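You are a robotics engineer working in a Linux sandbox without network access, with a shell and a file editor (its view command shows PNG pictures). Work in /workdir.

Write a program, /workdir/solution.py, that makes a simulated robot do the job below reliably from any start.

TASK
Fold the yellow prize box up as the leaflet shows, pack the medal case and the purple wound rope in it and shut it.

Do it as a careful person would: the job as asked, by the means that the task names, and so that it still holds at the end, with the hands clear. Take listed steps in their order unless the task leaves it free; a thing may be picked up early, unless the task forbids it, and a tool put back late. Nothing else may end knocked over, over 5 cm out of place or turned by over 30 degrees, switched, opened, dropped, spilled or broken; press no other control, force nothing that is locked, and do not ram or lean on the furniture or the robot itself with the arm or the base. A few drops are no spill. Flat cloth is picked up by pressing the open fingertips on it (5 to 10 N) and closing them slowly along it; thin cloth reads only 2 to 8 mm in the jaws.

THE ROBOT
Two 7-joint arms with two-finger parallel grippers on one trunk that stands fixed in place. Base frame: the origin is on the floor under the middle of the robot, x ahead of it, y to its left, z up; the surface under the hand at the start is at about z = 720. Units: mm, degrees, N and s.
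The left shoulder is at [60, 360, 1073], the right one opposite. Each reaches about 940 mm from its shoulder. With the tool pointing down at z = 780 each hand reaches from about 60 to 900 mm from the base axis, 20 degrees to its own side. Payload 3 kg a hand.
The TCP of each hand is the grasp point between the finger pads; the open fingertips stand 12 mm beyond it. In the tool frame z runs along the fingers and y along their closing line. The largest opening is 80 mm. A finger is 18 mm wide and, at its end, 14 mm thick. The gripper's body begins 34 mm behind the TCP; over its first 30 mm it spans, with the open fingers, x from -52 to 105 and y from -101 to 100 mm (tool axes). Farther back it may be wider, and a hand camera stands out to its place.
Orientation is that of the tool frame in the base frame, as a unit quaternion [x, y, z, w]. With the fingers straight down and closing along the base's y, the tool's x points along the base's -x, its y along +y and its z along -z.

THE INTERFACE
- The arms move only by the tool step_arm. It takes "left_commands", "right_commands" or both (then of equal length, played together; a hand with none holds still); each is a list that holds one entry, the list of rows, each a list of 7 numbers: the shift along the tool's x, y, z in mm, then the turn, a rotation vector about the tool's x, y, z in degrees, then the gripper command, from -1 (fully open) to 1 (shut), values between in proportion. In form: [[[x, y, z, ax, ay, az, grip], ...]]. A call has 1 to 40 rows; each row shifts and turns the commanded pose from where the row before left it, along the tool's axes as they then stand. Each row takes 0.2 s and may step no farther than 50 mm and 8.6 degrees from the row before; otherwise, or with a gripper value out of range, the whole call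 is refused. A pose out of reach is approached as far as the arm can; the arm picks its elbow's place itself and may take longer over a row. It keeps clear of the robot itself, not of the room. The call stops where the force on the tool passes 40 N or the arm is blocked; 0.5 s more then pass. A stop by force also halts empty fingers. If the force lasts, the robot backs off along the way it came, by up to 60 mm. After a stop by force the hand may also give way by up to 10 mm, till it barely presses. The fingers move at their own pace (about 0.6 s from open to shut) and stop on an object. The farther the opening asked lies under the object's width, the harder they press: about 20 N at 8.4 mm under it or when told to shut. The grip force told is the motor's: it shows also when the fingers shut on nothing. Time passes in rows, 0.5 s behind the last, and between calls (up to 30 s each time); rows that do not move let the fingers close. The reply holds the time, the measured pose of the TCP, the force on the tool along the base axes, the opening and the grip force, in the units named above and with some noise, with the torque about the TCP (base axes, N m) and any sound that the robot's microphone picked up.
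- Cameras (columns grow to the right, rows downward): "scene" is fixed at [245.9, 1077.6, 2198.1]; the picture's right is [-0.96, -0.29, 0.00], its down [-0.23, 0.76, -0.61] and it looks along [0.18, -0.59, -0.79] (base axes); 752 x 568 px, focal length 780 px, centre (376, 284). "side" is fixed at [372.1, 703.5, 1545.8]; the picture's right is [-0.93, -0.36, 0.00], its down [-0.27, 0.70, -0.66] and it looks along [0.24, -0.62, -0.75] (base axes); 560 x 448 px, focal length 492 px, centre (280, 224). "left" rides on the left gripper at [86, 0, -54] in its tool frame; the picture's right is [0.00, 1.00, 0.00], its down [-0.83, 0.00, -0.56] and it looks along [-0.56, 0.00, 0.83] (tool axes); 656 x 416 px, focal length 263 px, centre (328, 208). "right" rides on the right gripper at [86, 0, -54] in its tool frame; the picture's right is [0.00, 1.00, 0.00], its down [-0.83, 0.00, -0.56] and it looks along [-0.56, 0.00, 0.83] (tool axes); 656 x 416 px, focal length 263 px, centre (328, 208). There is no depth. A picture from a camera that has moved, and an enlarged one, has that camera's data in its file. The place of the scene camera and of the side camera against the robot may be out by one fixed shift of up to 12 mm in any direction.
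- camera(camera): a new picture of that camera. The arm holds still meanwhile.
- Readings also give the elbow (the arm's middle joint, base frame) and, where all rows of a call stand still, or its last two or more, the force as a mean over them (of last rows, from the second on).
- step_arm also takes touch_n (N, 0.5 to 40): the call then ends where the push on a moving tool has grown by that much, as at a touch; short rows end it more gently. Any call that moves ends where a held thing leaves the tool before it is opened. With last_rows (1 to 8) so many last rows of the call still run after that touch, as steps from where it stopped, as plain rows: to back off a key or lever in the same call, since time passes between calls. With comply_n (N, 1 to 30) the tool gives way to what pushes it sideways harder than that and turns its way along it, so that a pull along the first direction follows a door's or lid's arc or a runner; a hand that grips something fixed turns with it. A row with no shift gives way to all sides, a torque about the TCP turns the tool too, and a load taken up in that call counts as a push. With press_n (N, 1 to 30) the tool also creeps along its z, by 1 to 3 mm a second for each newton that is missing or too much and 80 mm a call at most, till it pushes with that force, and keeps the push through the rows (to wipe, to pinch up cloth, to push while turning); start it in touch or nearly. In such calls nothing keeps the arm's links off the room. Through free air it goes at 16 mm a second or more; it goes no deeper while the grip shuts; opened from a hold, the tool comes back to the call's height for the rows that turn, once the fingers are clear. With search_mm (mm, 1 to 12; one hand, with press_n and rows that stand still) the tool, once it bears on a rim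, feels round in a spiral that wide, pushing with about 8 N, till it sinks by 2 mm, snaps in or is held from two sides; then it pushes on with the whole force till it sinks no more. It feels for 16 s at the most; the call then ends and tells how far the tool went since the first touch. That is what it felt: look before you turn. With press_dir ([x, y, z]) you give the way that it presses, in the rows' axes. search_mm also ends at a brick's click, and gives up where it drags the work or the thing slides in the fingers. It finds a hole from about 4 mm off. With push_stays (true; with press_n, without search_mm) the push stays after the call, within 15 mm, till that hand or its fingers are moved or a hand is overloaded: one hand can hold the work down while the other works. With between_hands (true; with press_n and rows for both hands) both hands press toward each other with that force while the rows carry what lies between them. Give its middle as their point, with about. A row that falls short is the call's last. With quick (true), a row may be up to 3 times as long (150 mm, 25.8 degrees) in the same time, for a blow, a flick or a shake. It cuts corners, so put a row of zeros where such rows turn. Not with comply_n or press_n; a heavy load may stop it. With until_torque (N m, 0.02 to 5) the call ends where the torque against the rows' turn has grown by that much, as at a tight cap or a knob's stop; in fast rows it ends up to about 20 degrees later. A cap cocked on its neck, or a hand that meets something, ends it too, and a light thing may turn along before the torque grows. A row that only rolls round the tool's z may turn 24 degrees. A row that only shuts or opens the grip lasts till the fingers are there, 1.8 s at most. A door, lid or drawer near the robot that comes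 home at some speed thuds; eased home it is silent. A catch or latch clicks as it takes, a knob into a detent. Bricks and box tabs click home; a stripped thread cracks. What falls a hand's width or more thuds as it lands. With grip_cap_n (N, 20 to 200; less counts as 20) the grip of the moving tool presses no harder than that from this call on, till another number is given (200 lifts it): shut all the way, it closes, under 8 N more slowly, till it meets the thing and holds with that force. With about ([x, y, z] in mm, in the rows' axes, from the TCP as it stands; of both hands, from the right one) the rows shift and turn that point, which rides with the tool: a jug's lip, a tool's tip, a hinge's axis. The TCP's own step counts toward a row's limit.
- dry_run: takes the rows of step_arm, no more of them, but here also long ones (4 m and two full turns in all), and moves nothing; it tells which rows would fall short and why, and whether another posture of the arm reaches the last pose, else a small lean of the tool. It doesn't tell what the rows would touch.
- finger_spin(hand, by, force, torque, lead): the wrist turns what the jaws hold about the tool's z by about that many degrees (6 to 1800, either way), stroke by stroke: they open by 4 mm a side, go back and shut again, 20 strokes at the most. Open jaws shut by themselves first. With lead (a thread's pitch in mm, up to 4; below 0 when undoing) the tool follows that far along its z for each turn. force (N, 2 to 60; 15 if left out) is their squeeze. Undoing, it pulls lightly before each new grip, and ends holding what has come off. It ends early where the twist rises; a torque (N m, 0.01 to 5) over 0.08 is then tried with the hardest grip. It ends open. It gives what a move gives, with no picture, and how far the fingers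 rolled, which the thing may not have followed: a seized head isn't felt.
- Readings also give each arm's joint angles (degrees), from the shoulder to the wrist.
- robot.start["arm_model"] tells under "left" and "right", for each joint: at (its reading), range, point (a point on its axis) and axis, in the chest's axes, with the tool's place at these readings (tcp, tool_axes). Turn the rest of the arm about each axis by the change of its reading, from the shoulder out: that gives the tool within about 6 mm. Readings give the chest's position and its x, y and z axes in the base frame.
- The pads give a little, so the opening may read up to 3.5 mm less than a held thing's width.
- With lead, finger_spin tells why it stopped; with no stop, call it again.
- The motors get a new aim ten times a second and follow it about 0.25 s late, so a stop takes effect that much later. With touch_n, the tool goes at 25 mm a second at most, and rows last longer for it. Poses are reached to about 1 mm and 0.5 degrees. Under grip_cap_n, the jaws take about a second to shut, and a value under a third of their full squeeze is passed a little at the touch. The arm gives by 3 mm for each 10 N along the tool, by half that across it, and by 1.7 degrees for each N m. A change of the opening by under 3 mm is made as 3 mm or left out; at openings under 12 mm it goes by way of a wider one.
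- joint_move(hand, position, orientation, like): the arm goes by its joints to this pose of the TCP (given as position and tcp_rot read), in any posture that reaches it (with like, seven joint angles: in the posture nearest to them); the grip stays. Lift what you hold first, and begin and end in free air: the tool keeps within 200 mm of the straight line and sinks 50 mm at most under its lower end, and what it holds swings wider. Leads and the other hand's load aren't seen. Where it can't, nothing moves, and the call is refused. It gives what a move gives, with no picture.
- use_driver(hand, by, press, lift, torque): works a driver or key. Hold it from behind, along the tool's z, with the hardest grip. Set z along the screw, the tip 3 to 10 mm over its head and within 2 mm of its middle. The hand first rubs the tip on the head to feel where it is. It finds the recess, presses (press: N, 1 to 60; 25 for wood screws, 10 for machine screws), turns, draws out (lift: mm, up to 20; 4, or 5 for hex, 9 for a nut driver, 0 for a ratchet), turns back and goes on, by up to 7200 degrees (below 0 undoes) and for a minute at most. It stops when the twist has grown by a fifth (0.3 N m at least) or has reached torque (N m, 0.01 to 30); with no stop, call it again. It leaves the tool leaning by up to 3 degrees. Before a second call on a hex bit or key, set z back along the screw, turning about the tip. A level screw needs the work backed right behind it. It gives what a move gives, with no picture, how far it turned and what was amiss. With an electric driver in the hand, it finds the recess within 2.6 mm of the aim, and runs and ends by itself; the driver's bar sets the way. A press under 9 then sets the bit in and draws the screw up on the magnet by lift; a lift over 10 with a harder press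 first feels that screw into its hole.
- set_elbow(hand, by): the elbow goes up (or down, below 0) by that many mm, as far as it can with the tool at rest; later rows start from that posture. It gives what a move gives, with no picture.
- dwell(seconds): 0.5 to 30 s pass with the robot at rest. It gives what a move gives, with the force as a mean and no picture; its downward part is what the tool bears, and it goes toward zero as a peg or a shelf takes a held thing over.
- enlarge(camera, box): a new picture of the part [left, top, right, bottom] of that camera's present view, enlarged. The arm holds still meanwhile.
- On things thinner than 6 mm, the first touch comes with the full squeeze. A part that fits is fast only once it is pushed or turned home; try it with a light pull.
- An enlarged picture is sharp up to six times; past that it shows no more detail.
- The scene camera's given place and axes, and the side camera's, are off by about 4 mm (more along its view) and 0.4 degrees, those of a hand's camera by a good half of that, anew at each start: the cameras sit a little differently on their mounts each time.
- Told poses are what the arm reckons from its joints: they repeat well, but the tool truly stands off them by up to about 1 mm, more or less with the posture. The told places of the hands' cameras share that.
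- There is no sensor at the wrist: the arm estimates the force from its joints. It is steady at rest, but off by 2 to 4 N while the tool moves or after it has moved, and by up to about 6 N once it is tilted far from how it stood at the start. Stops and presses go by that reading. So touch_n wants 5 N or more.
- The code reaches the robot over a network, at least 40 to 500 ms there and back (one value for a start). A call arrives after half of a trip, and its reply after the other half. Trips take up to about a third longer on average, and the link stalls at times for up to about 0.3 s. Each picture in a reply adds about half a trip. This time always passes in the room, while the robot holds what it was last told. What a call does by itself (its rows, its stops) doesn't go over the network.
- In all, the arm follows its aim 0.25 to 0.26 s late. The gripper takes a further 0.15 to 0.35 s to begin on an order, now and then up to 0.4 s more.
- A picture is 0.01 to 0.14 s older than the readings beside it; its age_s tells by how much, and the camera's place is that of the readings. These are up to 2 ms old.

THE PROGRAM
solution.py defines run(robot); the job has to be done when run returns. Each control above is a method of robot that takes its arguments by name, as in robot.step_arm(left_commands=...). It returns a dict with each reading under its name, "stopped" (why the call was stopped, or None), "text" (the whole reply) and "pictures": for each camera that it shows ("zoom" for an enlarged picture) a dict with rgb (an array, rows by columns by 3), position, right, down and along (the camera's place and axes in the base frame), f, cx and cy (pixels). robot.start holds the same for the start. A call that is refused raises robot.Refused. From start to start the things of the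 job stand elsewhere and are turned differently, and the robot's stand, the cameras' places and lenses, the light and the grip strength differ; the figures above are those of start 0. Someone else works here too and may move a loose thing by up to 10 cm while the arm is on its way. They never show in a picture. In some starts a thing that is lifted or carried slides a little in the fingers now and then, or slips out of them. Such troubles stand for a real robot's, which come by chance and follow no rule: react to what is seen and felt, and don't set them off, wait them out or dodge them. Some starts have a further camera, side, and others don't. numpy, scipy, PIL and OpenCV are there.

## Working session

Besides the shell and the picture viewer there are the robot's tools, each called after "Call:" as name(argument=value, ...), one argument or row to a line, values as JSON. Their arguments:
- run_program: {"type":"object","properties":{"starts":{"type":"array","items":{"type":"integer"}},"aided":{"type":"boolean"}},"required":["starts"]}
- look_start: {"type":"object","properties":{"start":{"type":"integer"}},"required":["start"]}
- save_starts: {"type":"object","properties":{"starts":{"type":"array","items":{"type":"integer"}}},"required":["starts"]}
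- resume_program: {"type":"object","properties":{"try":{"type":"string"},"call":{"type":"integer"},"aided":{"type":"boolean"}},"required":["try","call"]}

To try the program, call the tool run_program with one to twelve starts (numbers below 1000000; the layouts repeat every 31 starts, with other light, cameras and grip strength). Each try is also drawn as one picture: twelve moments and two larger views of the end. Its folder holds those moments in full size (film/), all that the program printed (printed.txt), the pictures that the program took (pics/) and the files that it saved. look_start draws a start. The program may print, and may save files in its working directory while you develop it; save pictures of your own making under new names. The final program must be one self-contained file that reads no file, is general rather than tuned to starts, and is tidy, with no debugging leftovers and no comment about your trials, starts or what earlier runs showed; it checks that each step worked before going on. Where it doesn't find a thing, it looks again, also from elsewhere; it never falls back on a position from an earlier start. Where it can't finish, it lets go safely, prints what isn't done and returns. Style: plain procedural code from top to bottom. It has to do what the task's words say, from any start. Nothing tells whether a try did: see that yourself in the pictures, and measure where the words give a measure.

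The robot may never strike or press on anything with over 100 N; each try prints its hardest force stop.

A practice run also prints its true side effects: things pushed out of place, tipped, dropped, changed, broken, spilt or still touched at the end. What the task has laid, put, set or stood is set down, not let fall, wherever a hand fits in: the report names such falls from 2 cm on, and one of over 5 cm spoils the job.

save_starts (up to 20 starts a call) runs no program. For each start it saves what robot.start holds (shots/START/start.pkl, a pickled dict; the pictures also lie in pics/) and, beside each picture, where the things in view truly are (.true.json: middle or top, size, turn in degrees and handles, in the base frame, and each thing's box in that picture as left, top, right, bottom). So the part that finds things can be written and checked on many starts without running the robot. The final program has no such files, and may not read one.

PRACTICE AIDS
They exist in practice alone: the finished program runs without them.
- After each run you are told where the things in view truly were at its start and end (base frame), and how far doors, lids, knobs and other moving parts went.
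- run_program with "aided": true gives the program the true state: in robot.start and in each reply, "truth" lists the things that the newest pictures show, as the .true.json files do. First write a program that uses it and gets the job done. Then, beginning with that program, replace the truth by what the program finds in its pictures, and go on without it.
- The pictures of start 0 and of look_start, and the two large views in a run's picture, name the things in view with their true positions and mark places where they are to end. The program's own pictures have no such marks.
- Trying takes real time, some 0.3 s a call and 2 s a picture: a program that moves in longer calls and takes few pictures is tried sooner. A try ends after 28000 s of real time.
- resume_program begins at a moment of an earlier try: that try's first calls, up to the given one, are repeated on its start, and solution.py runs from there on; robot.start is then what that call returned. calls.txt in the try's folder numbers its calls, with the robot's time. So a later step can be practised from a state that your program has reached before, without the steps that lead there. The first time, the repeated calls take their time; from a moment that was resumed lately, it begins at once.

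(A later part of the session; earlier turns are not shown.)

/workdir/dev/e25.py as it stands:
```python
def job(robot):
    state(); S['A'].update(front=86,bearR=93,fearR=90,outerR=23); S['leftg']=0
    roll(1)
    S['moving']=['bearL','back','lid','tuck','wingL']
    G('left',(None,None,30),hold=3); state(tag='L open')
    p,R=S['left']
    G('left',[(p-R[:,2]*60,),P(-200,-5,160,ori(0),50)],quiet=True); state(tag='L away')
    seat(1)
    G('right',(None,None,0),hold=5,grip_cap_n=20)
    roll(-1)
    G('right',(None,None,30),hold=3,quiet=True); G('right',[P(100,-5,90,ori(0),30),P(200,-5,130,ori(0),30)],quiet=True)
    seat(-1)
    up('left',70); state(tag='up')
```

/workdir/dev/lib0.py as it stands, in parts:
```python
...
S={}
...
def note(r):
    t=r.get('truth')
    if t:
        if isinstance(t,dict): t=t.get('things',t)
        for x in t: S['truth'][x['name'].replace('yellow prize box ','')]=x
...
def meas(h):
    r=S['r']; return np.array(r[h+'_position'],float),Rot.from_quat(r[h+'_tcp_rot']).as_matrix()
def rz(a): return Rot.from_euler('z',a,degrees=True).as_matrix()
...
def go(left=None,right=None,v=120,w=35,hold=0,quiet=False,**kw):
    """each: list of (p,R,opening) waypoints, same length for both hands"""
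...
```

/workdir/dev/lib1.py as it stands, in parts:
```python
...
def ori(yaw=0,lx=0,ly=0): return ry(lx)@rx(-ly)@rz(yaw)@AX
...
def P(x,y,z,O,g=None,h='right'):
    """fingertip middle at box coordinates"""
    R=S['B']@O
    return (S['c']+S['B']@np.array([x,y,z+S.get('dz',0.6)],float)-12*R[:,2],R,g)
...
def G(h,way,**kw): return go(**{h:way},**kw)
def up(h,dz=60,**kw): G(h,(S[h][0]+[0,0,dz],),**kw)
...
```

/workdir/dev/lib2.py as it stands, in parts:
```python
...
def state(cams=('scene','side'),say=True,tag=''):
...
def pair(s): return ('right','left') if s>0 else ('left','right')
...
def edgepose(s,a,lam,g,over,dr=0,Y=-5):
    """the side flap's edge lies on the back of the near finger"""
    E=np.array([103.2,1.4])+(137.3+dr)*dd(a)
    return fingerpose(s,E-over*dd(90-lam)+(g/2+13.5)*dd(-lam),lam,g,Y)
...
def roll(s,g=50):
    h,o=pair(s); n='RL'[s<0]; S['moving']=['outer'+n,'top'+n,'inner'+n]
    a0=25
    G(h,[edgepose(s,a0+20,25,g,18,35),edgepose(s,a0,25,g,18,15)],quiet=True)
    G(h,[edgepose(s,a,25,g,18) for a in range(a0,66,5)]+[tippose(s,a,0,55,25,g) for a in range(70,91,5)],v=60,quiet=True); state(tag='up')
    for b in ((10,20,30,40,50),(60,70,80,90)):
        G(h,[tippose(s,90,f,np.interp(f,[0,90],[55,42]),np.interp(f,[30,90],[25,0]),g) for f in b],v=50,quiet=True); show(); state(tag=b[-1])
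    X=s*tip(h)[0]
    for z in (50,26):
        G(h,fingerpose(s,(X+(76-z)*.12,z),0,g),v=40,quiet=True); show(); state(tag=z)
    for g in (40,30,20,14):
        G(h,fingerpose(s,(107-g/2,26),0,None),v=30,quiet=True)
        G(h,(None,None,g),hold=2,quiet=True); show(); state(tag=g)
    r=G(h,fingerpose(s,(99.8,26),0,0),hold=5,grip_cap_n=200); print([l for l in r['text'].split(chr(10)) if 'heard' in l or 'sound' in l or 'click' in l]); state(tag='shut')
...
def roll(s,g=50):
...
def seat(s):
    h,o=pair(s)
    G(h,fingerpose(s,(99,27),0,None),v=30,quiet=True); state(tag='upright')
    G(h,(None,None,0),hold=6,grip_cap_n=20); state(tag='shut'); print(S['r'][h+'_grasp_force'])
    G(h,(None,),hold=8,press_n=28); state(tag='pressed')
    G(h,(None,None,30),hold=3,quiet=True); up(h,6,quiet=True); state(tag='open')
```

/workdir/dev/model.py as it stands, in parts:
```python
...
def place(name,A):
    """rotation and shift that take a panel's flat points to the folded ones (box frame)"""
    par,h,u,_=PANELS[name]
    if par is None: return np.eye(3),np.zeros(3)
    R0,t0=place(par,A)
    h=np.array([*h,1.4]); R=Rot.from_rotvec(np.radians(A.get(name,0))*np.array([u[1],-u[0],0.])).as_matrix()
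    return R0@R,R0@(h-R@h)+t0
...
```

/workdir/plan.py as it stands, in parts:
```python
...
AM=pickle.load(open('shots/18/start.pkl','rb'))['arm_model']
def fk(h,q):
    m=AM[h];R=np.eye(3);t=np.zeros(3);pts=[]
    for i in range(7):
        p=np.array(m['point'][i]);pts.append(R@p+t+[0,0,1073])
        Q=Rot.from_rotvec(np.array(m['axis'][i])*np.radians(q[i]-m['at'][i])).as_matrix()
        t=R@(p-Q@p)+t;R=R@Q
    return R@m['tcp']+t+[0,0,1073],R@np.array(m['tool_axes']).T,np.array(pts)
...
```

Call:
run_program(
  starts=[18],
  aided=true,
)

```text
start 18: the program ran to its end; ended at 22 s after 24 calls; force stops 0; side effects: none; picture: runs/068_start18/film.png
truly, at the start (base frame, mm): yellow prize box middle [506.0, 49.0, 721.0], turned -82.0 degrees; medal case middle [592.0, -296.0, 728.0], turned 169.0 degrees; yellow prize box inside top [510.0, 50.0, 723.0], turned -82.0 degrees; purple wound rope middle [644.0, 465.0, 736.0], turned -83.0 degrees; yellow prize box right inner wall middle [534.0, -159.0, 721.0], turned to 0.0 degrees (shut 90.0, open 0.0); yellow prize box right wall top middle [529.0, -123.0, 721.0], turned to 0.0 degrees (shut 90.0, open 0.0); yellow prize box right outer wall middle [524.0, -86.0, 721.0], turned to -0.0 degrees (shut 90.0, open 0.0); yellow prize box right front ear middle [436.0, -86.0, 721.0], turned to -0.0 degrees (shut 90.0, open 0.0); yellow prize box right back ear middle [609.0, -63.0, 721.0], turned to 0.0 degrees (shut 90.0, open 0.0); yellow prize box left inner wall middle [479.0, 258.0, 721.0], turned to 0.0 degrees (shut 90.0, open 0.0); yellow prize box left wall top middle [484.0, 222.0, 721.0], turned to 0.0 degrees (shut 90.0, open 0.0); yellow prize box right lid wing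 middle [696.0, -43.0, 721.0], turned to 0.0 degrees (shut 90.0, open 0.0); yellow prize box left back ear middle [577.0, 184.0, 721.0], turned to 0.0 degrees (shut 90.0, open 0.0); yellow prize box left outer wall middle [488.0, 185.0, 721.0], turned to -0.0 degrees (shut 90.0, open 0.0); yellow prize box front wall middle [418.0, 38.0, 721.0], turned to 0.0 degrees (shut 90.0, open 0.0); yellow prize box left lid wing middle [666.0, 188.0, 721.0], turned to 0.0 degrees (shut 90.0, open 0.0)
truly, at the end (base frame, mm): yellow prize box middle [506.0, 49.0, 721.0], turned -82.0 degrees; medal case middle [592.0, -296.0, 728.0], turned 169.0 degrees; yellow prize box inside top [510.0, 50.0, 723.0], turned -82.0 degrees; purple wound rope middle [644.0, 465.0, 736.0], turned -83.0 degrees; yellow prize box front wall middle [418.0, 38.0, 721.0], turned to 0.0 degrees (shut 90.0, open 0.0); yellow prize box right inner wall middle [534.0, -159.0, 721.0], turned to 0.0 degrees (shut 90.0, open 0.0); yellow prize box right front ear middle [436.0, -86.0, 721.0], turned to -0.0 degrees (shut 90.0, open 0.0); yellow prize box right wall top middle [529.0, -123.0, 721.0], turned to 0.0 degrees (shut 90.0, open 0.0); yellow prize box left front ear middle [403.0, 161.0, 721.0], turned to -0.0 degrees (shut 90.0, open 0.0); yellow prize box right outer wall middle [524.0, -86.0, 721.0], turned to -0.0 degrees (shut 90.0, open 0.0); yellow prize box back wall middle [595.0, 61.0, 721.0], turned to -0.0 degrees (shut 90.0, open 0.0); yellow prize box left outer wall middle [488.0, 185.0, 721.0], turned to -0.0 degrees (shut 90.0, open 0.0); yellow prize box right back ear middle [609.0, -63.0, 721.0], turned to 0.0 degrees (shut 90.0, open 0.0); yellow prize box left wall top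 middle [484.0, 222.0, 721.0], turned to 0.0 degrees (shut 90.0, open 0.0); yellow prize box left back ear middle [577.0, 184.0, 721.0], turned to 0.0 degrees (shut 90.0, open 0.0); yellow prize box left inner wall middle [479.0, 258.0, 721.0], turned to 0.0 degrees (shut 90.0, open 0.0)
truly, parts that move: yellow prize box right inner wall turns from 90 (shut) to 0 (open) degrees: 0 at the start, 0 to 0 on the way, 0 at the end; yellow prize box right wall top turns from 90 (shut) to 0 (open) degrees: 0 at the start, 0 to 0 on the way, 0 at the end; yellow prize box right outer wall turns from 90 (shut) to 0 (open) degrees: -0 at the start, -0 to -0 on the way, -0 at the end; yellow prize box right front ear turns from 90 (shut) to 0 (open) degrees: -0 at the start, -0 to -0 on the way, -0 at the end; yellow prize box right back ear turns from 90 (shut) to 0 (open) degrees: 0 at the start, 0 to 0 on the way, 0 at the end; yellow prize box left inner wall turns from 90 (shut) to 0 (open) degrees: 0 at the start, 0 to 0 on the way, 0 at the end; yellow prize box left wall top turns from 90 (shut) to 0 (open) degrees: 0 at the start, 0 to 0 on the way, 0 at the end; yellow prize box right lid wing turns from 90 (shut) to 0 (open) degrees: 0 at the start, 0 to 0 on the way, 0 at the end
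y [15.0, 0.0, 0.0] degrees about the base axes) ['stopped', 'text', 'right hand would fall short', 'truth', 'pictures']
AX AX X -15.0 gap (np.float64(-23.815356390362922), 'body', 'body') [145.9, 310.0, 1384.1] [113.0, -339.0, 1395.0] right hand would fall short: row 38, 39, 40 (row 38: the arm would meet the other arm; short by 4.0 mm and 0.0 degrees; no clear posture reaches the last pose f
AX24 lean20 none every row is in reach
AX24 lean30 none every row is in reach
AX24 lean10 none every row is in reach
AX24 lean20 hi X -25.0 gap (np.float64(-26.533521353294503), 'link7', 'body') [148.9, 314.9, 1384.1] [84.0, -356.8, 1398.9] right hand would fall short: row 40 (row 40: the arm would meet the other arm; short by 5.0 mm and 0.0 degrees; no clear posture reaches the last pose from here
AX0 lean20 none every row is in reach
AX off60 X -10.0 gap (np.float64(-21.957474959546047), 'link7', 'link7') [166.1, 307.7, 1377.9] [87.1, -344.1, 1397.9] right hand would fall short: row 37, 38, 39, 40 (row 37: the arm would meet the other arm; short by 5.0 mm and 0.0 degrees; no clear posture reaches the last po
AX off90 X 5.0 gap (np.float64(-16.999999999999986), 'cam', 'body') [177.1, 306.9, 1373.8] [73.9, -345.9, 1399.2] right hand would fall short: row 34, 35, 36, 37, 38, 39, 40 (row 34: the arm would meet the other arm; short by 5.0 mm and 0.0 degrees; no clear posture reaches
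AX off120 X 10.0 gap (np.float64(-11.320575612426651), 'cam', 'body') [185.9, 306.1, 1368.9] [60.9, -349.8, 1399.1] right hand would fall short: row 33, 34, 35, 36, 37, 38, 39, 40 (row 33: the arm would meet the other arm; short by 5.0 mm and 0.0 degrees; no clear posture rea
AX 90 X -15.0 gap (np.float64(-26.16295090390225), 'body', 'link7') [145.1, 310.1, 1384.1] [114.0, -343.0, 1394.8] right hand would fall short: row 38, 39, 40 (row 38: the arm would meet the other arm; short by 5.0 mm and 0.0 degrees; no clear posture reaches the last pose f
90 90 X 30.0 gap (np.float64(-9.659258262890681), 'link6', 'link6') [163.0, 302.1, 1376.9] [113.1, -343.0, 1395.1] right hand would fall short: row 29, 30, 31, 32, 33, 34, 35, 36, 37, 38, 39, 40 (row 29: the arm would meet the other arm; short by 4.0 mm and 0.0 degrees; no c
90 90 lean X -20.0 gap (np.float64(-24.33575025784323), 'body', 'body') [167.1, 302.9, 1375.9] [111.1, -348.1, 1395.0] right hand would fall short: row 39, 40 (row 39: the arm would meet the other arm; short by 5.0 mm and 0.0 degrees; no clear posture reaches the last pose from
```

```bash
cd /workdir; cat >> dev/lib2.py <<'E'
def elbow(h,by=300):
    r=S['robot'].set_elbow(hand=h,by=by); S['r']=r; note(r)
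    print('elbow',h,r[h+'_elbow'],r[h+'_joint angles'],'moved',meas(h)[0]-S[h][0],r['stopped'])
E
sed -i 's/^    roll(1)$/    elbow("left"); state(tag="elbow"); roll(1)/' dev/e25.py; ./m dev/e25.py
```

```text
(no output)
```

Call:
resume_program(
  try="runs/065_start18",
  call=249,
  aided=true,
)

```text
start 18: the program ran to its end; ended at 425 s after 10 calls; force stops 0; side effects: prize box left back ear is still touched; prize box right inner is still touched; picture: runs/069_start18/film.png
truly, at the start (base frame, mm): yellow prize box middle [506.0, 49.0, 721.0], turned -82.0 degrees; medal case middle [592.0, -296.0, 728.0], turned 169.0 degrees; yellow prize box inside top [510.0, 50.0, 723.0], turned -82.0 degrees; purple wound rope middle [644.0, 465.0, 736.0], turned -83.0 degrees; yellow prize box right inner wall middle [534.0, -159.0, 721.0], turned to 0.0 degrees (shut 90.0, open 0.0); yellow prize box right wall top middle [529.0, -123.0, 721.0], turned to 0.0 degrees (shut 90.0, open 0.0); yellow prize box right outer wall middle [524.0, -86.0, 721.0], turned to -0.0 degrees (shut 90.0, open 0.0); yellow prize box right front ear middle [436.0, -86.0, 721.0], turned to -0.0 degrees (shut 90.0, open 0.0); yellow prize box right back ear middle [609.0, -63.0, 721.0], turned to 0.0 degrees (shut 90.0, open 0.0); yellow prize box left inner wall middle [479.0, 258.0, 721.0], turned to 0.0 degrees (shut 90.0, open 0.0); yellow prize box left wall top middle [484.0, 222.0, 721.0], turned to 0.0 degrees (shut 90.0, open 0.0); yellow prize box right lid wing middle [696.0, -43.0, 721.0], turned to 0.0 degrees (shut 90.0, open 0.0); yellow prize box left back ear middle [577.0, 184.0, 721.0], turned to 0.0 degrees (shut 90.0, open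 0.0); yellow prize box left outer wall middle [488.0, 185.0, 721.0], turned to -0.0 degrees (shut 90.0, open 0.0); yellow prize box front wall middle [418.0, 38.0, 721.0], turned to 0.0 degrees (shut 90.0, open 0.0); yellow prize box left lid wing middle [666.0, 188.0, 721.0], turned to 0.0 degrees (shut 90.0, open 0.0)
truly, at the end (base frame, mm): yellow prize box middle [442.0, 15.0, 722.0], turned -89.0 degrees; medal case middle [592.0, -296.0, 728.0], turned 169.0 degrees; yellow prize box inside top [446.0, 15.0, 723.0], turned -89.0 degrees; purple wound rope middle [644.0, 465.0, 736.0], turned -83.0 degrees; yellow prize box left back ear middle [473.0, 115.0, 755.0], turned to 90.1 degrees (shut 90.0, open 0.0); yellow prize box right inner wall middle [443.0, -67.0, 823.0], turned to 13.4 degrees (shut 90.0, open 0.0); yellow prize box right wall top middle [444.0, -87.0, 792.0], turned to 19.8 degrees (shut 90.0, open 0.0); yellow prize box left front ear middle [408.0, 113.0, 755.0], turned to 92.1 degrees (shut 90.0, open 0.0); yellow prize box left outer wall middle [440.0, 149.0, 734.0], turned to 22.6 degrees (shut 90.0, open 0.0); yellow prize box right lid wing middle [506.0, -101.0, 843.0], turned to 0.2 degrees (shut 90.0, open 0.0); yellow prize box left wall top middle [440.0, 183.0, 748.0], turned to 0.9 degrees (shut 90.0, open 0.0); yellow prize box right outer wall middle [444.0, -88.0, 756.0], turned to 90.4 degrees (shut 90.0, open 0.0); yellow prize box left lid wing middle [502.0, 133.0, 842.0], turned to 0.2 degrees (shut 90.0, open 0.0); yellow prize box right front ear middle [410.0, -85.0, 756.0], turned to 91.0 degrees (shut 90.0, open 0.0); yellow prize box left inner wall middle [439.0, 216.0, 763.0], turned to 1.0 degrees (shut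 90.0, open 0.0); yellow prize box back wall middle [499.0, 16.0, 755.0], turned to 87.2 degrees (shut 90.0, open 0.0)
truly, parts that move: yellow prize box right inner wall turns from 90 (shut) to 0 (open) degrees: 0 at the start, 0 to 13.6 on the way, 13.4 at the end; yellow prize box right wall top turns from 90 (shut) to 0 (open) degrees: 0 at the start, 0 to 19.8 on the way, 19.8 at the end; yellow prize box right outer wall turns from 90 (shut) to 0 (open) degrees: -0 at the start, -0 to 90.4 on the way, 90.4 at the end; yellow prize box right front ear turns from 90 (shut) to 0 (open) degrees: -0 at the start, -0 to 91 on the way, 91 at the end; yellow prize box right back ear turns from 90 (shut) to 0 (open) degrees: 0 at the start, 0 to 93.1 on the way, 93.1 at the end; yellow prize box left inner wall turns from 90 (shut) to 0 (open) degrees: 0 at the start, 0 to 1 on the way, 1 at the end; yellow prize box left wall top turns from 90 (shut) to 0 (open) degrees: 0 at the start, 0 to 0.9 on the way, 0.9 at the end; yellow prize box right lid wing turns from 90 (shut) to 0 (open) degrees: 0 at the start, 0 to 0.2 on the way, 0.2 at the end
 [] t=414 box [442.9  14.7] -88.7 tilt 0 back=87 bearL=90 fearL=92 front=86 innerL=1 innerR=1 outerL=23 topL=1 topR=1
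elbow left [136.9, 116.9, 1277.1] [-97.8, -38.5, 147.9, 132.8, 112.9, -1.2, -53.8] moved [-0.1  0.  -0.3] None
 [elbow] t=416 box [443.   14.5] -88.7 tilt 0 back=87 bearL=90 bearR?=93 fearL=92 fearR?=90 front=86 innerL=1 innerR=1 outerL=23 outerR?=23 topL=1 topR=1
   >> right hand out of reach, approached as far as the arm can: row 5 (row 5: the arm would meet the other arm; short by 6.0 mm and 1.0 degrees)
t=424.3 R [107.   -5.1 103. ] e=[24.  -0.1 36.8] a=5.0 F=[ 1.6 -1.1  1.2] w=49.4 | 
time_s: 424.3
left_position: [458.7, 116.5, 773.5]
left_tcp_rot: [-0.009, 0.978, 0.002, 0.208]
left_force: [-0.4, 1.1, 2.7]
left_wrist_torque: [0.2, -0.06, -0.08]
left_gripper_width: 2.1
left_grasp_force: 45.0
left_joint angles: [-97.5, -38.7, 147.6, 132.8, 113.2, -1.0, -53.8]
left_elbow: [137.2, 115.9, 1276.1]
right_position: [440.5, -97.6, 834.5]
right_tcp_rot: [-0.009, 0.976, 0.216, -0.003]
right_force: [-1.1, -1.6, 1.2]
right_wrist_torque: [0.05, 0.07, 0.1]
right_gripper_width: 49.4
right_grasp_force: 0.0
right_joint angles: [-5.2, 15.7, 39.3, 146.6, 55.2, 14.0, -22.2]
right_elbow: [211.1, -321.0, 1360.1]
right hand out of reach, approached as far as the arm can: row 5 (row 5: the arm would meet the other arm; short by 6.0 mm and 1.0 degrees)
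right joints allow a turn about the tool's z of: [50.0, 0.0]
chest position: [-0.2, -0.1, 1073.0]
chest axes: [[1.0, 0.0, 0.0001], [0.0, 1.0, 0.0], [-0.0001, 0.0, 1.0]]
stops so far: 1, the hardest at 40 N
 [FAILED] t=424 box [442.2  14.8] -89.1 tilt 0 back?=87 bearL=90 bearR=93 fearL=92 fearR=91 front?=86 innerL=1 innerR=13 outerL=23 outerR=90 topL=1 topR=20
```

```bash
cd /workdir; sed -n '205,252p' runs/065_start18/calls.txt | cut -c1-110; cat dev/e24.py
```

```text
205 357.0 s camera
206 357.4 s camera
207 359.5 s step_arm
208 359.6 s camera
209 359.9 s camera
210 362.6 s step_arm
211 364.5 s step_arm
212 365.8 s step_arm
213 365.9 s camera
214 366.2 s camera
215 368.1 s step_arm
216 371.7 s step_arm
217 373.1 s step_arm
218 377.0 s step_arm
219 378.9 s step_arm
220 379.1 s camera
221 379.3 s camera
222 381.0 s step_arm
223 383.3 s step_arm
224 383.5 s camera
225 383.8 s camera
226 385.5 s step_arm
227 385.7 s camera
228 385.9 s camera
229 388.3 s step_arm
230 388.4 s camera
231 388.7 s camera
232 390.9 s step_arm
233 391.0 s camera
234 391.3 s camera
235 394.0 s step_arm
236 396.1 s step_arm
237 397.4 s step_arm
238 397.6 s camera
239 397.8 s camera
240 399.6 s step_arm
241 405.4 s step_arm
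242 407.7 s step_arm
243 409.6 s step_arm
244 409.7 s camera
245 410.0 s camera
246 412.0 s step_arm
247 412.1 s camera
248 412.4 s camera
249 414.4 s step_arm
250 414.7 s camera
251 415.0 s camera
def job(robot):
    state(); S['A'].update(front=86); S['rightg']=0
    up('right',100,quiet=True)
    sidelift(-1)
    up('left',100,quiet=True)
    backwall()
```

```bash
cd /workdir; cat > p2.py <<'E'
exec(open('plan.py').read())
for h in ('left',):
    print(AM[h]['at'],AM[h]['range']); 
    print(np.array(AM[h]['point'])); print(np.round(np.array(AM[h]['axis']),2))
def swivel(h,q):
    _,_,p=fk(h,q); s,e,w=p[1],p[3],p[5]
    u=(w-s)/np.linalg.norm(w-s); up=np.array([0,0,1.])-u*u[2]; up/=np.linalg.norm(up); out=np.cross(up,u)*(1 if h=='left' else -1)
    return np.degrees(np.arctan2((e-s)@out,(e-s)@up))
def iks(h,p,R,phi,q0):
    rg=np.array(AM[h]['range'])
    def f(q):
        a,B,_=fk(h,q); return np.r_[a-p,Rot.from_matrix(B@R.T).as_rotvec(degrees=True)*3,(swivel(h,q)-phi)]
    s=least_squares(f,np.clip(q0,rg[:,0]+5,rg[:,1]-5),bounds=(rg[:,0]+1,rg[:,1]-1),max_nfev=80)
    return s.x,np.linalg.norm(s.fun)
S['B']=rz(-90);S['c']=np.array([443,15,720.])
def earpose(b,g,s=-1,ear=90,Y=95,z=34,l0=64):
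    R,t=place('bear'+'RL'[s<0],{'back':b,'bear'+'RL'[s<0]:ear})
    R0,_=place('bear'+'RL'[s<0],{'back':0,'bear'+'RL'[s<0]:90})
    return P(*(R@[s*(100+z-1.4),Y,1.4]+t),R@R0.T@ori(0,0,l0),g)
if __name__=='__main__':
  print(swivel('left',[-68.9,-58.6,122.8,138.5,107.3,23.6,-31.3]),swivel('left',[-97.8,-38.5,147.9,132.8,112.9,-1.2,-53.8]))
  for phi in (-20,0,20,40):
    q=np.array([-20,50,0,60,0,120,-20.])
    for b in (0,20,40,60,75,88):
        p,R,_=earpose(b,0); q,e=iks('left',p,R,phi,q); P_=fk('left',q)[2]
        print(phi,b,q,round(e,1),P_[3],P_[5])
E
python3 p2.py
```

```text
[0.51, -7.37, 0.35, 133.85, 0.1, 53.47, 1.03] [[-164.0, 164.0], [-99.0, 99.0], [-164.0, 164.0], [6.0, 174.0], [-164.0, 164.0], [-33.0, 179.0], [-209.0, 119.0]]
[[ 60.  360.    0. ]
 [ 60.  360.    0. ]
 [ 19.5 360.4 313.4]
 [101.3 359.1 324. ]
 [459.1 353.9 162. ]
 [459.1 353.9 162. ]
 [547.1 352.6  55.1]]
[[ 0.   0.  -1. ]
 [ 0.   1.   0. ]
 [ 0.1 -0.  -1. ]
 [ 0.   1.   0. ]
 [-0.8  0.   0.6]
 [ 0.   1.  -0. ]
 [-0.   0.   1. ]]
-49.89993057703173 -20.308031840981332
-20 0 [ 30.9  72.1 -20.6  58.1  33.8 117.    8.3] 0.0 [ 353.2  218.  1096.6] [696.7 127.7 928.8]
-20 20 [ 43.   51.6 -25.6  91.2  32.3  87.9   3.2] 0.0 [ 299.2  185.5 1211. ] [613.4 119.9 984.6]
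-20 40 [ 57.2  38.9 -32.7 114.3  35.4  60.7   1.2] 0.0 [ 234.1  172.  1275.5] [ 516.6  116.8 1008.2]
-20 60 [ 72.2  32.7 -38.6 131.7  43.8  33.   -1.7] 0.0 [ 177.8  161.6 1304.2] [417.6 112.4 997.1]
-20 75 [ 79.7  33.2 -37.  138.8  61.6  12.6 -11.5] 0.0 [ 149.6  144.1 1301.2] [350.9  97.4 967.1]
-20 88 [ 81.2  38.5 -31.7 132.1 113.8  -1.2 -56.3] 0.0 [ 141.2  117.9 1276.7] [333.6  41.9 942.8]
0 0 [ 19.1  69.7   0.   59.4  18.5 112.4  15.9] 0.0 [ 367.1  253.7 1105.1] [697.8 139.2 926.6]
0 20 [21.9 47.7  0.  92.5 15.2 82.  14. ] 0.0 [ 328.2  251.9 1224.9] [615.2 136.3 982.9]
0 40 [ 25.6  33.    0.  116.   12.6  53.6  16.1] 0.0 [ 277.4  255.7 1293.3] [ 519.7  139.4 1006.8]
0 60 [ 29.6  24.6   0.  134.5   4.8  24.4  25.2] 0.0 [ 239.8  258.  1325.9] [425.9 152.4 996.5]
0 75 [ 25.2  24.    0.  141.3 -44.6   6.7  69.3] 0.0 [ 244.5  272.9 1328.1] [404.9 197.3 977.6]
0 88 [ 22.   25.    3.4 137.  -95.5  11.6 118. ] 9.3 [ 251.1  277.6 1324.7] [426.6 186.3 985.4]
20 0 [  6.8  71.7  20.6  60.1   3.1 110.4  24.5] 0.0 [ 378.6  292.9 1099. ] [699.7 151.5 922.5]
20 20 [ 0.3 51.4 25.6 92.9 -3.  80.4 26.2] 0.0 [ 353.1  322.8 1212.2] [619.8 153.8 978.5]
20 40 [ -6.9  38.7  32.8 116.  -12.9  53.6  33.6] 0.0 [ 315.3  345.8 1276.2] [ 530.   163.7 1002.2]
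20 60 [-13.9  32.7  38.5 132.3 -38.   30.6  55.1] 0.0 [ 290.7  364.3 1304.1] [455.1 187.1 994.5]
20 75 [-16.1  32.1  38.9 136.8 -76.3  23.3  89.4] 0.0 [ 288.2  371.8 1306.4] [434.5 202.9 983.4]
20 88 [ -16.2   32.6   41.2  138.4 -106.3   28.5  118. ] 3.2 [ 289.   370.2 1305.6] [419.6 191.1 981.3]
40 0 [ -3.8  77.7  39.9  59.8 -12.3 111.3  33.2] 0.0 [ 385.1  328.6 1078.3] [702.6 163.2 916.7]
40 20 [-15.9  61.4  46.2  92.1 -21.1  83.5  38. ] 0.0 [ 369.4  386.2 1174.2] [626.8 169.2 971.8]
40 40 [-26.3  52.3  53.5 114.3 -35.7  60.8  48.5] 0.0 [ 340.4  424.6 1227.5] [543.7 180.9 996.1]
40 60 [-33.9  48.2  58.1 129.5 -61.9  44.6  69.3] 0.0 [ 318.8  449.5 1251. ] [474.3 197.3 993.1]
40 75 [-36.   47.2  58.9 136.  -89.2  40.5  92.3] 0.0 [ 312.5  456.1 1256.6] [439.  202.9 984.2]
40 88 [ -35.1   46.7   59.   140.3 -112.1   44.1  113.1] 0.0 [ 312.6  451.2 1258.9] [409.8 195.9 976.7]
```

```bash
cd /workdir; python3 -c "
import pickle;AM=pickle.load(open('shots/18/start.pkl','rb'))['arm_model'];print(AM['right']['range'],AM['right']['at'])"
cat >> dev/lib2.py <<'E'
def joints(h): print('  q',h,S['r'][h+'_joint angles'],S['r'][h+'_elbow'])
def backwall(s):
    h,o=pair(s); S['moving']=['back','lid','tuck','bearL','bearR','wingL','wingR']
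    p,R,_=earpose(0,30,s=s,ear=90)
    go(**{h:[P(110*s,0,150,ori(0),30),(p+[0,0,60],R,30),(p,R,30)],o:P(-260*s,-5,150,ori(0,-20*s),50)},quiet=True)
    G(h,(None,None,0),hold=5,quiet=True,grip_cap_n=200); joints(h)
    for b in ((5,10,15,20,25,30,35,40,45,50,55,60),(65,70,75,80,85,88)):
        G(h,[earpose(a,0,s=s,ear=90) for a in b],quiet=True); joints(h)
    B,c=S['B'],S['c']; state(tag='backwall'); S['B'],S['c']=B,c
E
cat > dev/e27.py <<'E'
def job(robot):
    state(); S['A'].update(front=86,bearR=93,fearR=90,outerR=23); S['leftg']=0
    backwall(1)
    roll(-1); joints('left'); joints('right')
    S['moving']=['bearR','back','lid','tuck','wingR']
    G('right',(None,None,30),hold=3); state(tag='R open')
    p,R,=S['right']
    G('right',[(p-R[:,2]*60,),P(200,-5,160,ori(0),50)],quiet=True); state(tag='R away')
    seat(-1)
    G('left',(None,None,0),hold=5,grip_cap_n=20)
    roll(1); joints('left'); joints('right')
    G('left',(None,None,30),hold=3,quiet=True); G('left',[P(-100,-5,90,ori(0),30),P(-200,-5,130,ori(0),30)],quiet=True)
    seat(1)
    up('right',70); state(tag='up')
E
./m dev/e27.py
```

```text
[[-164.0, 164.0], [-99.0, 99.0], [-164.0, 164.0], [6.0, 174.0], [-164.0, 164.0], [-33.0, 179.0], [-209.0, 119.0]] [15.43, -2.58, 4.34, 136.34, 0.25, 46.19, 19.51]
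```

Call:
resume_program(
  try="runs/065_start18",
  call=240,
  aided=true,
)

```text
start 18: the program ran to its end; ended at 491 s after 78 calls; force stops 0; side effects: none; picture: runs/070_start18/film.png
truly, at the start (base frame, mm): yellow prize box middle [506.0, 49.0, 721.0], turned -82.0 degrees; medal case middle [592.0, -296.0, 728.0], turned 169.0 degrees; yellow prize box inside top [510.0, 50.0, 723.0], turned -82.0 degrees; purple wound rope middle [644.0, 465.0, 736.0], turned -83.0 degrees; yellow prize box right inner wall middle [534.0, -159.0, 721.0], turned to 0.0 degrees (shut 90.0, open 0.0); yellow prize box right wall top middle [529.0, -123.0, 721.0], turned to 0.0 degrees (shut 90.0, open 0.0); yellow prize box right outer wall middle [524.0, -86.0, 721.0], turned to -0.0 degrees (shut 90.0, open 0.0); yellow prize box right front ear middle [436.0, -86.0, 721.0], turned to -0.0 degrees (shut 90.0, open 0.0); yellow prize box right back ear middle [609.0, -63.0, 721.0], turned to 0.0 degrees (shut 90.0, open 0.0); yellow prize box left inner wall middle [479.0, 258.0, 721.0], turned to 0.0 degrees (shut 90.0, open 0.0); yellow prize box left wall top middle [484.0, 222.0, 721.0], turned to 0.0 degrees (shut 90.0, open 0.0); yellow prize box right lid wing middle [696.0, -43.0, 721.0], turned to 0.0 degrees (shut 90.0, open 0.0); yellow prize box left back ear middle [577.0, 184.0, 721.0], turned to 0.0 degrees (shut 90.0, open 0.0); yellow prize box left outer wall middle [488.0, 185.0, 721.0], turned to -0.0 degrees (shut 90.0, open 0.0); yellow prize box front wall middle [418.0, 38.0, 721.0], turned to 0.0 degrees (shut 90.0, open 0.0); yellow prize box left lid wing middle [666.0, 188.0, 721.0], turned to 0.0 degrees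 (shut 90.0, open 0.0)
truly, at the end (base frame, mm): yellow prize box middle [434.0, 23.0, 722.0], turned -89.0 degrees; medal case middle [592.0, -296.0, 728.0], turned 169.0 degrees; yellow prize box inside top [438.0, 23.0, 723.0], turned -89.0 degrees; purple wound rope middle [644.0, 465.0, 736.0], turned -83.0 degrees; yellow prize box right front ear middle [403.0, -77.0, 754.0], turned to 90.2 degrees (shut 90.0, open 0.0); yellow prize box right back ear middle [500.0, -77.0, 761.0], turned to 89.3 degrees (shut 90.0, open 0.0); yellow prize box right outer wall middle [436.0, -112.0, 732.0], turned to 18.4 degrees (shut 90.0, open 0.0); yellow prize box left inner wall middle [432.0, 228.0, 754.0], turned to -0.7 degrees (shut 90.0, open 0.0); yellow prize box right wall top middle [436.0, -147.0, 744.0], turned to -1.1 degrees (shut 90.0, open 0.0); yellow prize box left wall top middle [433.0, 193.0, 744.0], turned to -0.9 degrees (shut 90.0, open 0.0); yellow prize box right inner wall middle [436.0, -182.0, 754.0], turned to -0.8 degrees (shut 90.0, open 0.0); yellow prize box front wall middle [378.0, 22.0, 755.0], turned to 88.0 degrees (shut 90.0, open 0.0); yellow prize box left outer wall middle [433.0, 158.0, 732.0], turned to 18.5 degrees (shut 90.0, open 0.0); yellow prize box left front ear middle [401.0, 122.0, 754.0], turned to 91.9 degrees (shut 90.0, open 0.0); yellow prize box back wall middle [516.0, 24.0, 743.0], turned to 39.1 degrees (shut 90.0, open 0.0); yellow prize box left back ear middle [498.0, 123.0, 761.0], turned to 90.8 degrees (shut 90.0, open 0.0)
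truly, parts that move: yellow prize box right inner wall turns from 90 (shut) to 0 (open) degrees: 0 at the start, -0.8 to 1.3 on the way, -0.8 at the end; yellow prize box right wall top turns from 90 (shut) to 0 (open) degrees: 0 at the start, -1.1 to 1.3 on the way, -1.1 at the end; yellow prize box right outer wall turns from 90 (shut) to 0 (open) degrees: -0 at the start, -0 to 24.7 on the way, 18.4 at the end; yellow prize box right front ear turns from 90 (shut) to 0 (open) degrees: -0 at the start, -0 to 90.4 on the way, 90.2 at the end; yellow prize box right back ear turns from 90 (shut) to 0 (open) degrees: 0 at the start, 0 to 93.2 on the way, 89.3 at the end; yellow prize box left inner wall turns from 90 (shut) to 0 (open) degrees: 0 at the start, -0.9 to 9.2 on the way, -0.7 at the end; yellow prize box left wall top turns from 90 (shut) to 0 (open) degrees: 0 at the start, -1.2 to 10 on the way, -0.9 at the end; yellow prize box right lid wing turns from 90 (shut) to 0 (open) degrees: 0 at the start, 0 to 0.2 on the way, 0.2 at the end
k=39 bearL=93 bearR?=89 fearL=90 fearR=90 front=92 innerL=-1 innerR=1 outerL=19 outerR=22 topL=-1 topR=1
  CARD -3 left body fearL 0 of 1
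  CARD 2 left body fearL 0 of 1
 [open] t=450 box [438.7  21.5] -88.8 tilt 0 back=40 bearL=93 bearR?=89 fearL=91 fearR=90 front=92 innerL=-1 innerR=1 outerL=15 outerR=22 topL=-1 topR=1
  CARD 2 left body fearL 0 of 1
t=453.5 L [-96.7  -0.1   8.7] e=[ 0.4  0.5 -7.6] a=0.2 F=[-0.4  1.3  5. ] w=2.6 | 
t=462.1 L [-97.   -0.3   8.7] e=[ 0.   0.3 -7.6] a=0.4 F=[-2.3  1.   4.9] w=2.6 | R [83.5 -5.  65.3] e=[-0.3 -0.1 -0.6] a=0.7 F=[-1.3  0.3 -1.2] w=49.7 | 
 [level] t=462 box [436.   19.3] -89.4 tilt 0 back=39 bearL=91 bearR=89 fearL=91 fearR=90 front=92 innerL=-1 innerR=-1 outerL=18 outerR=18 topL=-1 topR=-1
 [down] t=464 box [436.   19.4] -89.4 tilt 0 back=39 bearL=91 bearR=89 fearL=91 fearR=90 front=92 innerL=-1 innerR=-1 outerL=18 outerR=18 topL=-1 topR=-1
  HANDS 6 body body 0 of 1
  HANDS 6 body body 0 of 1
t=472.4 L [-97.   -0.3   8.7] e=[ 0.1  0.3 -7.6] a=0.3 F=[-2.   1.3  4.9] w=2.6 | R [98.5 -5.1 27.8] e=[-0.5 -0.2 -0.2] a=0.5 F=[-1.1 -0.2 -2.6] w=15.6 | 
 [16] t=472 box [436.   19.4] -89.4 tilt 0 back=39 bearL=91 bearR=89 fearL=92 fearR=90 front=92 innerL=-1 innerR=-1 outerL=18 outerR=18 topL=-1 topR=-1
  q left [39.7, 27.7, -4.3, 143.5, 14.5, 8.9, 22.4] [232.9, 224.0, 1314.9]
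  q right [77.3, 32.6, -34.2, 136.6, 77.1, 25.9, -25.9] [155.0, -148.1, 1301.8]
  CARD 2 left body fearL 0 of 1
  HANDS 5 body body 0 of 9
 [upright] t=479 box [435.8  23. ] -89.4 tilt 0 back=39 bearL=91 bearR=89 fearL=92 fearR=90 front=88 innerL=-1 innerR=-1 outerL=18 outerR=18 topL=-1 topR=-1
t=482.2 R [100.3  -0.9  27. ] e=[-0.2 -0.   0. ] a=0.6 F=[ 0.5  0.4 -0.9] w=2.6 | 
 [shut] t=482 box [435.8  22.8] -89.4 tilt 0 back=39 bearL=91 bearR=89 fearL=92 fearR=89 front=88 innerL=-1 innerR=-1 outerL=18 outerR=18 topL=-1 topR=-1
20.3
t=485.2 R [98.9  0.2 22.7] e=[-1.3  1.1 -4.3] a=0.8 F=[ 4.  -4.1 28.4] w=2.6 | 
 [pressed] t=485 box [434.2  22.9] -89.3 tilt 0 back=39 bearL=91 bearR=89 fearL=92 fearR=90 front=92 innerL=-1 innerR=-1 outerL=18 outerR=18 topL=-1 topR=-1
 [open] t=489 box [434.2  23. ] -89.4 tilt 0 back=39 bearL=91 bearR=89 fearL=92 fearR=90 front=88 innerL=-1 innerR=-1 outerL=18 outerR=18 topL=-1 topR=-1
t=490.8 R [99.2  0.1 88.9] e=[-0.  -1.6 -9.8] a=0.7 F=[-0.8  1.2 -0.3] w=29.6 | 
 [up] t=491 box [434.2  23. ] -89.4 tilt 0 back=39 bearL=91 bearR=89 fearL=92 fearR=90 front=88 innerL=-1 innerR=-1 outerL=18 outerR=18 topL=-1 topR=-1
```

```bash
cd /workdir; head -40 runs/070_start18/printed.txt | cut -c1-220; cut -c1-40 runs/070_start18/calls.txt | sed -n '241,275p' | tr '\n' ';'
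```

```text
 [] t=400 box [441.   20.1] -89.2 tilt 0 bearL=93 bearR=93 fearL=92 fearR=90 front=86 innerL=1 innerR=1 outerL=25 outerR=24 topL=1 topR=1
  q right [18.5, 73.6, 6.2, 52.5, 16.2, 114.1, 20.8] [366.9, -248.0, 1083.0]
  q right [35.5, 26.3, -2.2, 130.9, 8.4, 26.5, 25.2] [236.0, -237.8, 1320.1]
  q right [73.4, 33.2, -31.9, 146.5, 1.2, -12.4, 46.4] [167.9, -150.1, 1298.9]
 [backwall] t=414 box [443.8  21.5] -90.8 tilt 0 back=87 bearL?=93 bearR=88 fearL?=92 fearR=90 front=86 innerL=1 innerR=1 outerL?=25 outerR=22 topL=1 topR=1
t=422.5 L [-83.2  -4.5  66.6] e=[0.7 0.5 0.7] a=0.4 F=[-1.1  0.6 -0.1] w=49.4 | R [99.5 24.6 42.1] e=[-0.4  0.3  0.1] a=0.4 F=[0.5 0.1 1.3] w=2.6 | 
 [level] t=422 box [442.4  20.6] -89.8 tilt 0 back=87 bearL=93 bearR=90 fearL=92 fearR=90 front?=86 innerL?=1 innerR=1 outerL=18 outerR=22 topL=-1 topR=1
 [down] t=425 box [442.3  20.5] -89.8 tilt 0 back=87 bearL=93 bearR=90 fearL=92 fearR=90 front=86 innerL?=1 innerR=1 outerL=18 outerR=22 topL=-1 topR=1
  HANDS 6 body body 0 of 1
  HANDS 6 body body 0 of 1
t=432.8 L [-98.1  -3.7  28.6] e=[1.  1.3 0.6] a=0.3 F=[-0.9  0.8 -2. ] w=16.4 | R [99.5 24.6 42.1] e=[-0.4  0.3  0.1] a=0.3 F=[1.5 0.7 0.7] w=2.6 | 
 [16] t=433 box [442.4  20.6] -89.9 tilt 0 back=87 bearL=93 bearR=90 fearL=92 fearR=90 front?=86 innerL=-1 innerR=1 outerL=18 outerR=22 topL=-1 topR=1
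  q left [13.3, 25.4, 19.4, 147.1, 25.3, 3.1, 6.2] [254.1, 285.9, 1325.0]
  q right [73.5, 33.4, -31.9, 146.5, 1.4, -12.5, 46.4] [168.1, -149.9, 1297.9]
t=435.0 R [99.6 24.6 42. ] e=[-0.3  0.3  0. ] a=0.4 F=[ 0.6 -0.7 -0.3] w=29.6 | 
 [R open] t=435 box [441.6  20.6] -89.1 tilt 10 back=39 bearL=93 bearR=89 fearL=92 fearR=90 front=86 innerL=-1 innerR=1 outerL=19 outerR=22 topL=-1 topR=1
 [R away] t=438 box [441.5  20.7] -89.1 tilt 10 back=39 bearL=93 bearR?=89 fearL=91 fearR=90 front=86 innerL=-1 innerR=1 outerL=19 outerR=22 topL=-1 topR=1
 [upright] t=440 box [441.1  20.5] -89.0 tilt 9 back=39 bearL=93 bearR?=89 fearL=91 fearR=90 front=86 innerL=-1 innerR=1 outerL=19 outerR=22 topL=-1 topR=1
t=443.0 L [-98.4  -3.7  27.8] e=[0.7 0.7 0.8] a=0.4 F=[-1.3  0.7 -0.8] w=2.9 | 
 [shut] t=443 box [441.5  18.9] -88.8 tilt 9 back=39 bearL=93 bearR?=89 fearL=90 fearR=90 front=86 innerL=-1 innerR=1 outerL=19 outerR=22 topL=-1 topR=1
18.5
t=446.0 L [-99.7  -3.2  10.3] e=[  1.    1.1 -16.7] a=0.3 F=[-7.1 -6.1 26.4] w=2.9 | 
 [pressed] t=446 box [439.2  18.8] -88.8 tilt 0 back=39 bearL=93 bearR?=89 fearL=90 fearR=90 front=92 innerL=-1 innerR=1 outerL=19 outerR=22 topL=-1 topR=1
  CARD -3 left body fearL 0 of 1
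  CARD 2 left body fearL 0 of 1
 [open] t=450 box [438.7  21.5] -88.8 tilt 0 back=40 bearL=93 bearR?=89 fearL=91 fearR=90 front=92 innerL=-1 innerR=1 outerL=15 outerR=22 topL=-1 topR=1
  CARD 2 left body fearL 0 of 1
t=453.5 L [-96.7  -0.1   8.7] e=[ 0.4  0.5 -7.6] a=0.2 F=[-0.4  1.3  5. ] w=2.6 | 
t=462.1 L [-97.   -0.3   8.7] e=[ 0.   0.3 -7.6] a=0.4 F=[-2.3  1.   4.9] w=2.6 | R [83.5 -5.  65.3] e=[-0.3 -0.1 -0.6] a=0.7 F=[-1.3  0.3 -1.2] w=49.7 | 
 [level] t=462 box [436.   19.3] -89.4 tilt 0 back=39 bearL=91 bearR=89 fearL=91 fearR=90 front=92 innerL=-1 innerR=-1 outerL=18 outerR=18 topL=-1 topR=-1
 [down] t=464 box [436.   19.4] -89.4 tilt 0 back=39 bearL=91 bearR=89 fearL=91 fearR=90 front=92 innerL=-1 innerR=-1 outerL=18 outerR=18 topL=-1 topR=-1
  HANDS 6 body body 0 of 1
  HANDS 6 body body 0 of 1
t=472.4 L [-97.   -0.3   8.7] e=[ 0.1  0.3 -7.6] a=0.3 F=[-2.   1.3  4.9] w=2.6 | R [98.5 -5.1 27.8] e=[-0.5 -0.2 -0.2] a=0.5 F=[-1.1 -0.2 -2.6] w=15.6 | 
 [16] t=472 box [436.   19.4] -89.4 tilt 0 back=39 bearL=91 bearR=89 fearL=92 fearR=90 front=92 innerL=-1 innerR=-1 outerL=18 outerR=18 topL=-1 topR=-1
  q left [39.7, 27.7, -4.3, 143.5, 14.5, 8.9, 22.4] [232.9, 224.0, 1314.9]
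  q right [77.3, 32.6, -34.2, 136.6, 77.1, 25.9, -25.9] [155.0, -148.1, 1301.8]
  CARD 2 left body fearL 0 of 1
  HANDS 5 body body 0 of 9
 [upright] t=479 box [435.8  23. ] -89.4 tilt 0 back=39 bearL=91 bearR=89 fearL=92 fearR=90 front=88 innerL=-1 innerR=-1 outerL=18 outerR=18 topL=-1 topR=-1
241 399.7 s camera;242 400.0 s camera;243 406.2 s step_arm;244 408.5 s step_arm;245 411.6 s step_arm;246 413.5 s step_arm;247 413.7 s camera;248 413.9 s camera;249 416.1 s step_arm;250 419.8 s step_arm;251 422.5 s step_arm;252 422.6 s camera;253 422.9 s camera;254 424.6 s step_arm;255 424.8 s camera;256 425.0 s camera;257 426.0 s step_arm;258 427.7 s step_arm;259 428.6 s step_arm;260 430.3 s step_arm;261 431.2 s step_arm;262 432.8 s step_arm;263 433.0 s camera;264 433.2 s camera;265 435.0 s step_arm;266 435.1 s camera;267 435.4 s camera;268 437.9 s step_arm;269 438.1 s camera;270 438.3 s camera;271 439.6 s step_arm;272 439.8 s camera;273 440.0 s camera;274 443.0 s step_arm;275 443.2 s camera;
```

```bash
cd /workdir; python3 - <<'E'
s=open('dev/lib2.py').read()
i=s.rindex("G(h,[edgepose(s,a0+20,25,g,18,35),edgepose(s,a0,25,g,18,15)],quiet=True)")
s=s[:i]+s[i:].replace("[edgepose(s,a0+20,25,g,18,35),edgepose(s,a0,25,g,18,15)]","[edgepose(s,38,25,g,18,50),edgepose(s,a0,25,g,18,22)]",1)
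open('dev/lib2.py','w').write(s)
E
cat > dev/e28.py <<'E'
def job(robot):
    state(); S['A'].update(front=86,bearL=93,fearL=92,outerL=25); S['rightg']=0
    roll(-1); joints('left'); joints('right')
    S['moving']=['bearR','back','lid','tuck','wingR']
    G('right',(None,None,30),hold=3); state(tag='R open')
    p,R,=S['right']
    G('right',[(p-R[:,2]*60,),P(200,-5,160,ori(0),50)],quiet=True); state(tag='R away')
    seat(-1)
E
./m dev/e28.py
```

```text
(no output)
```

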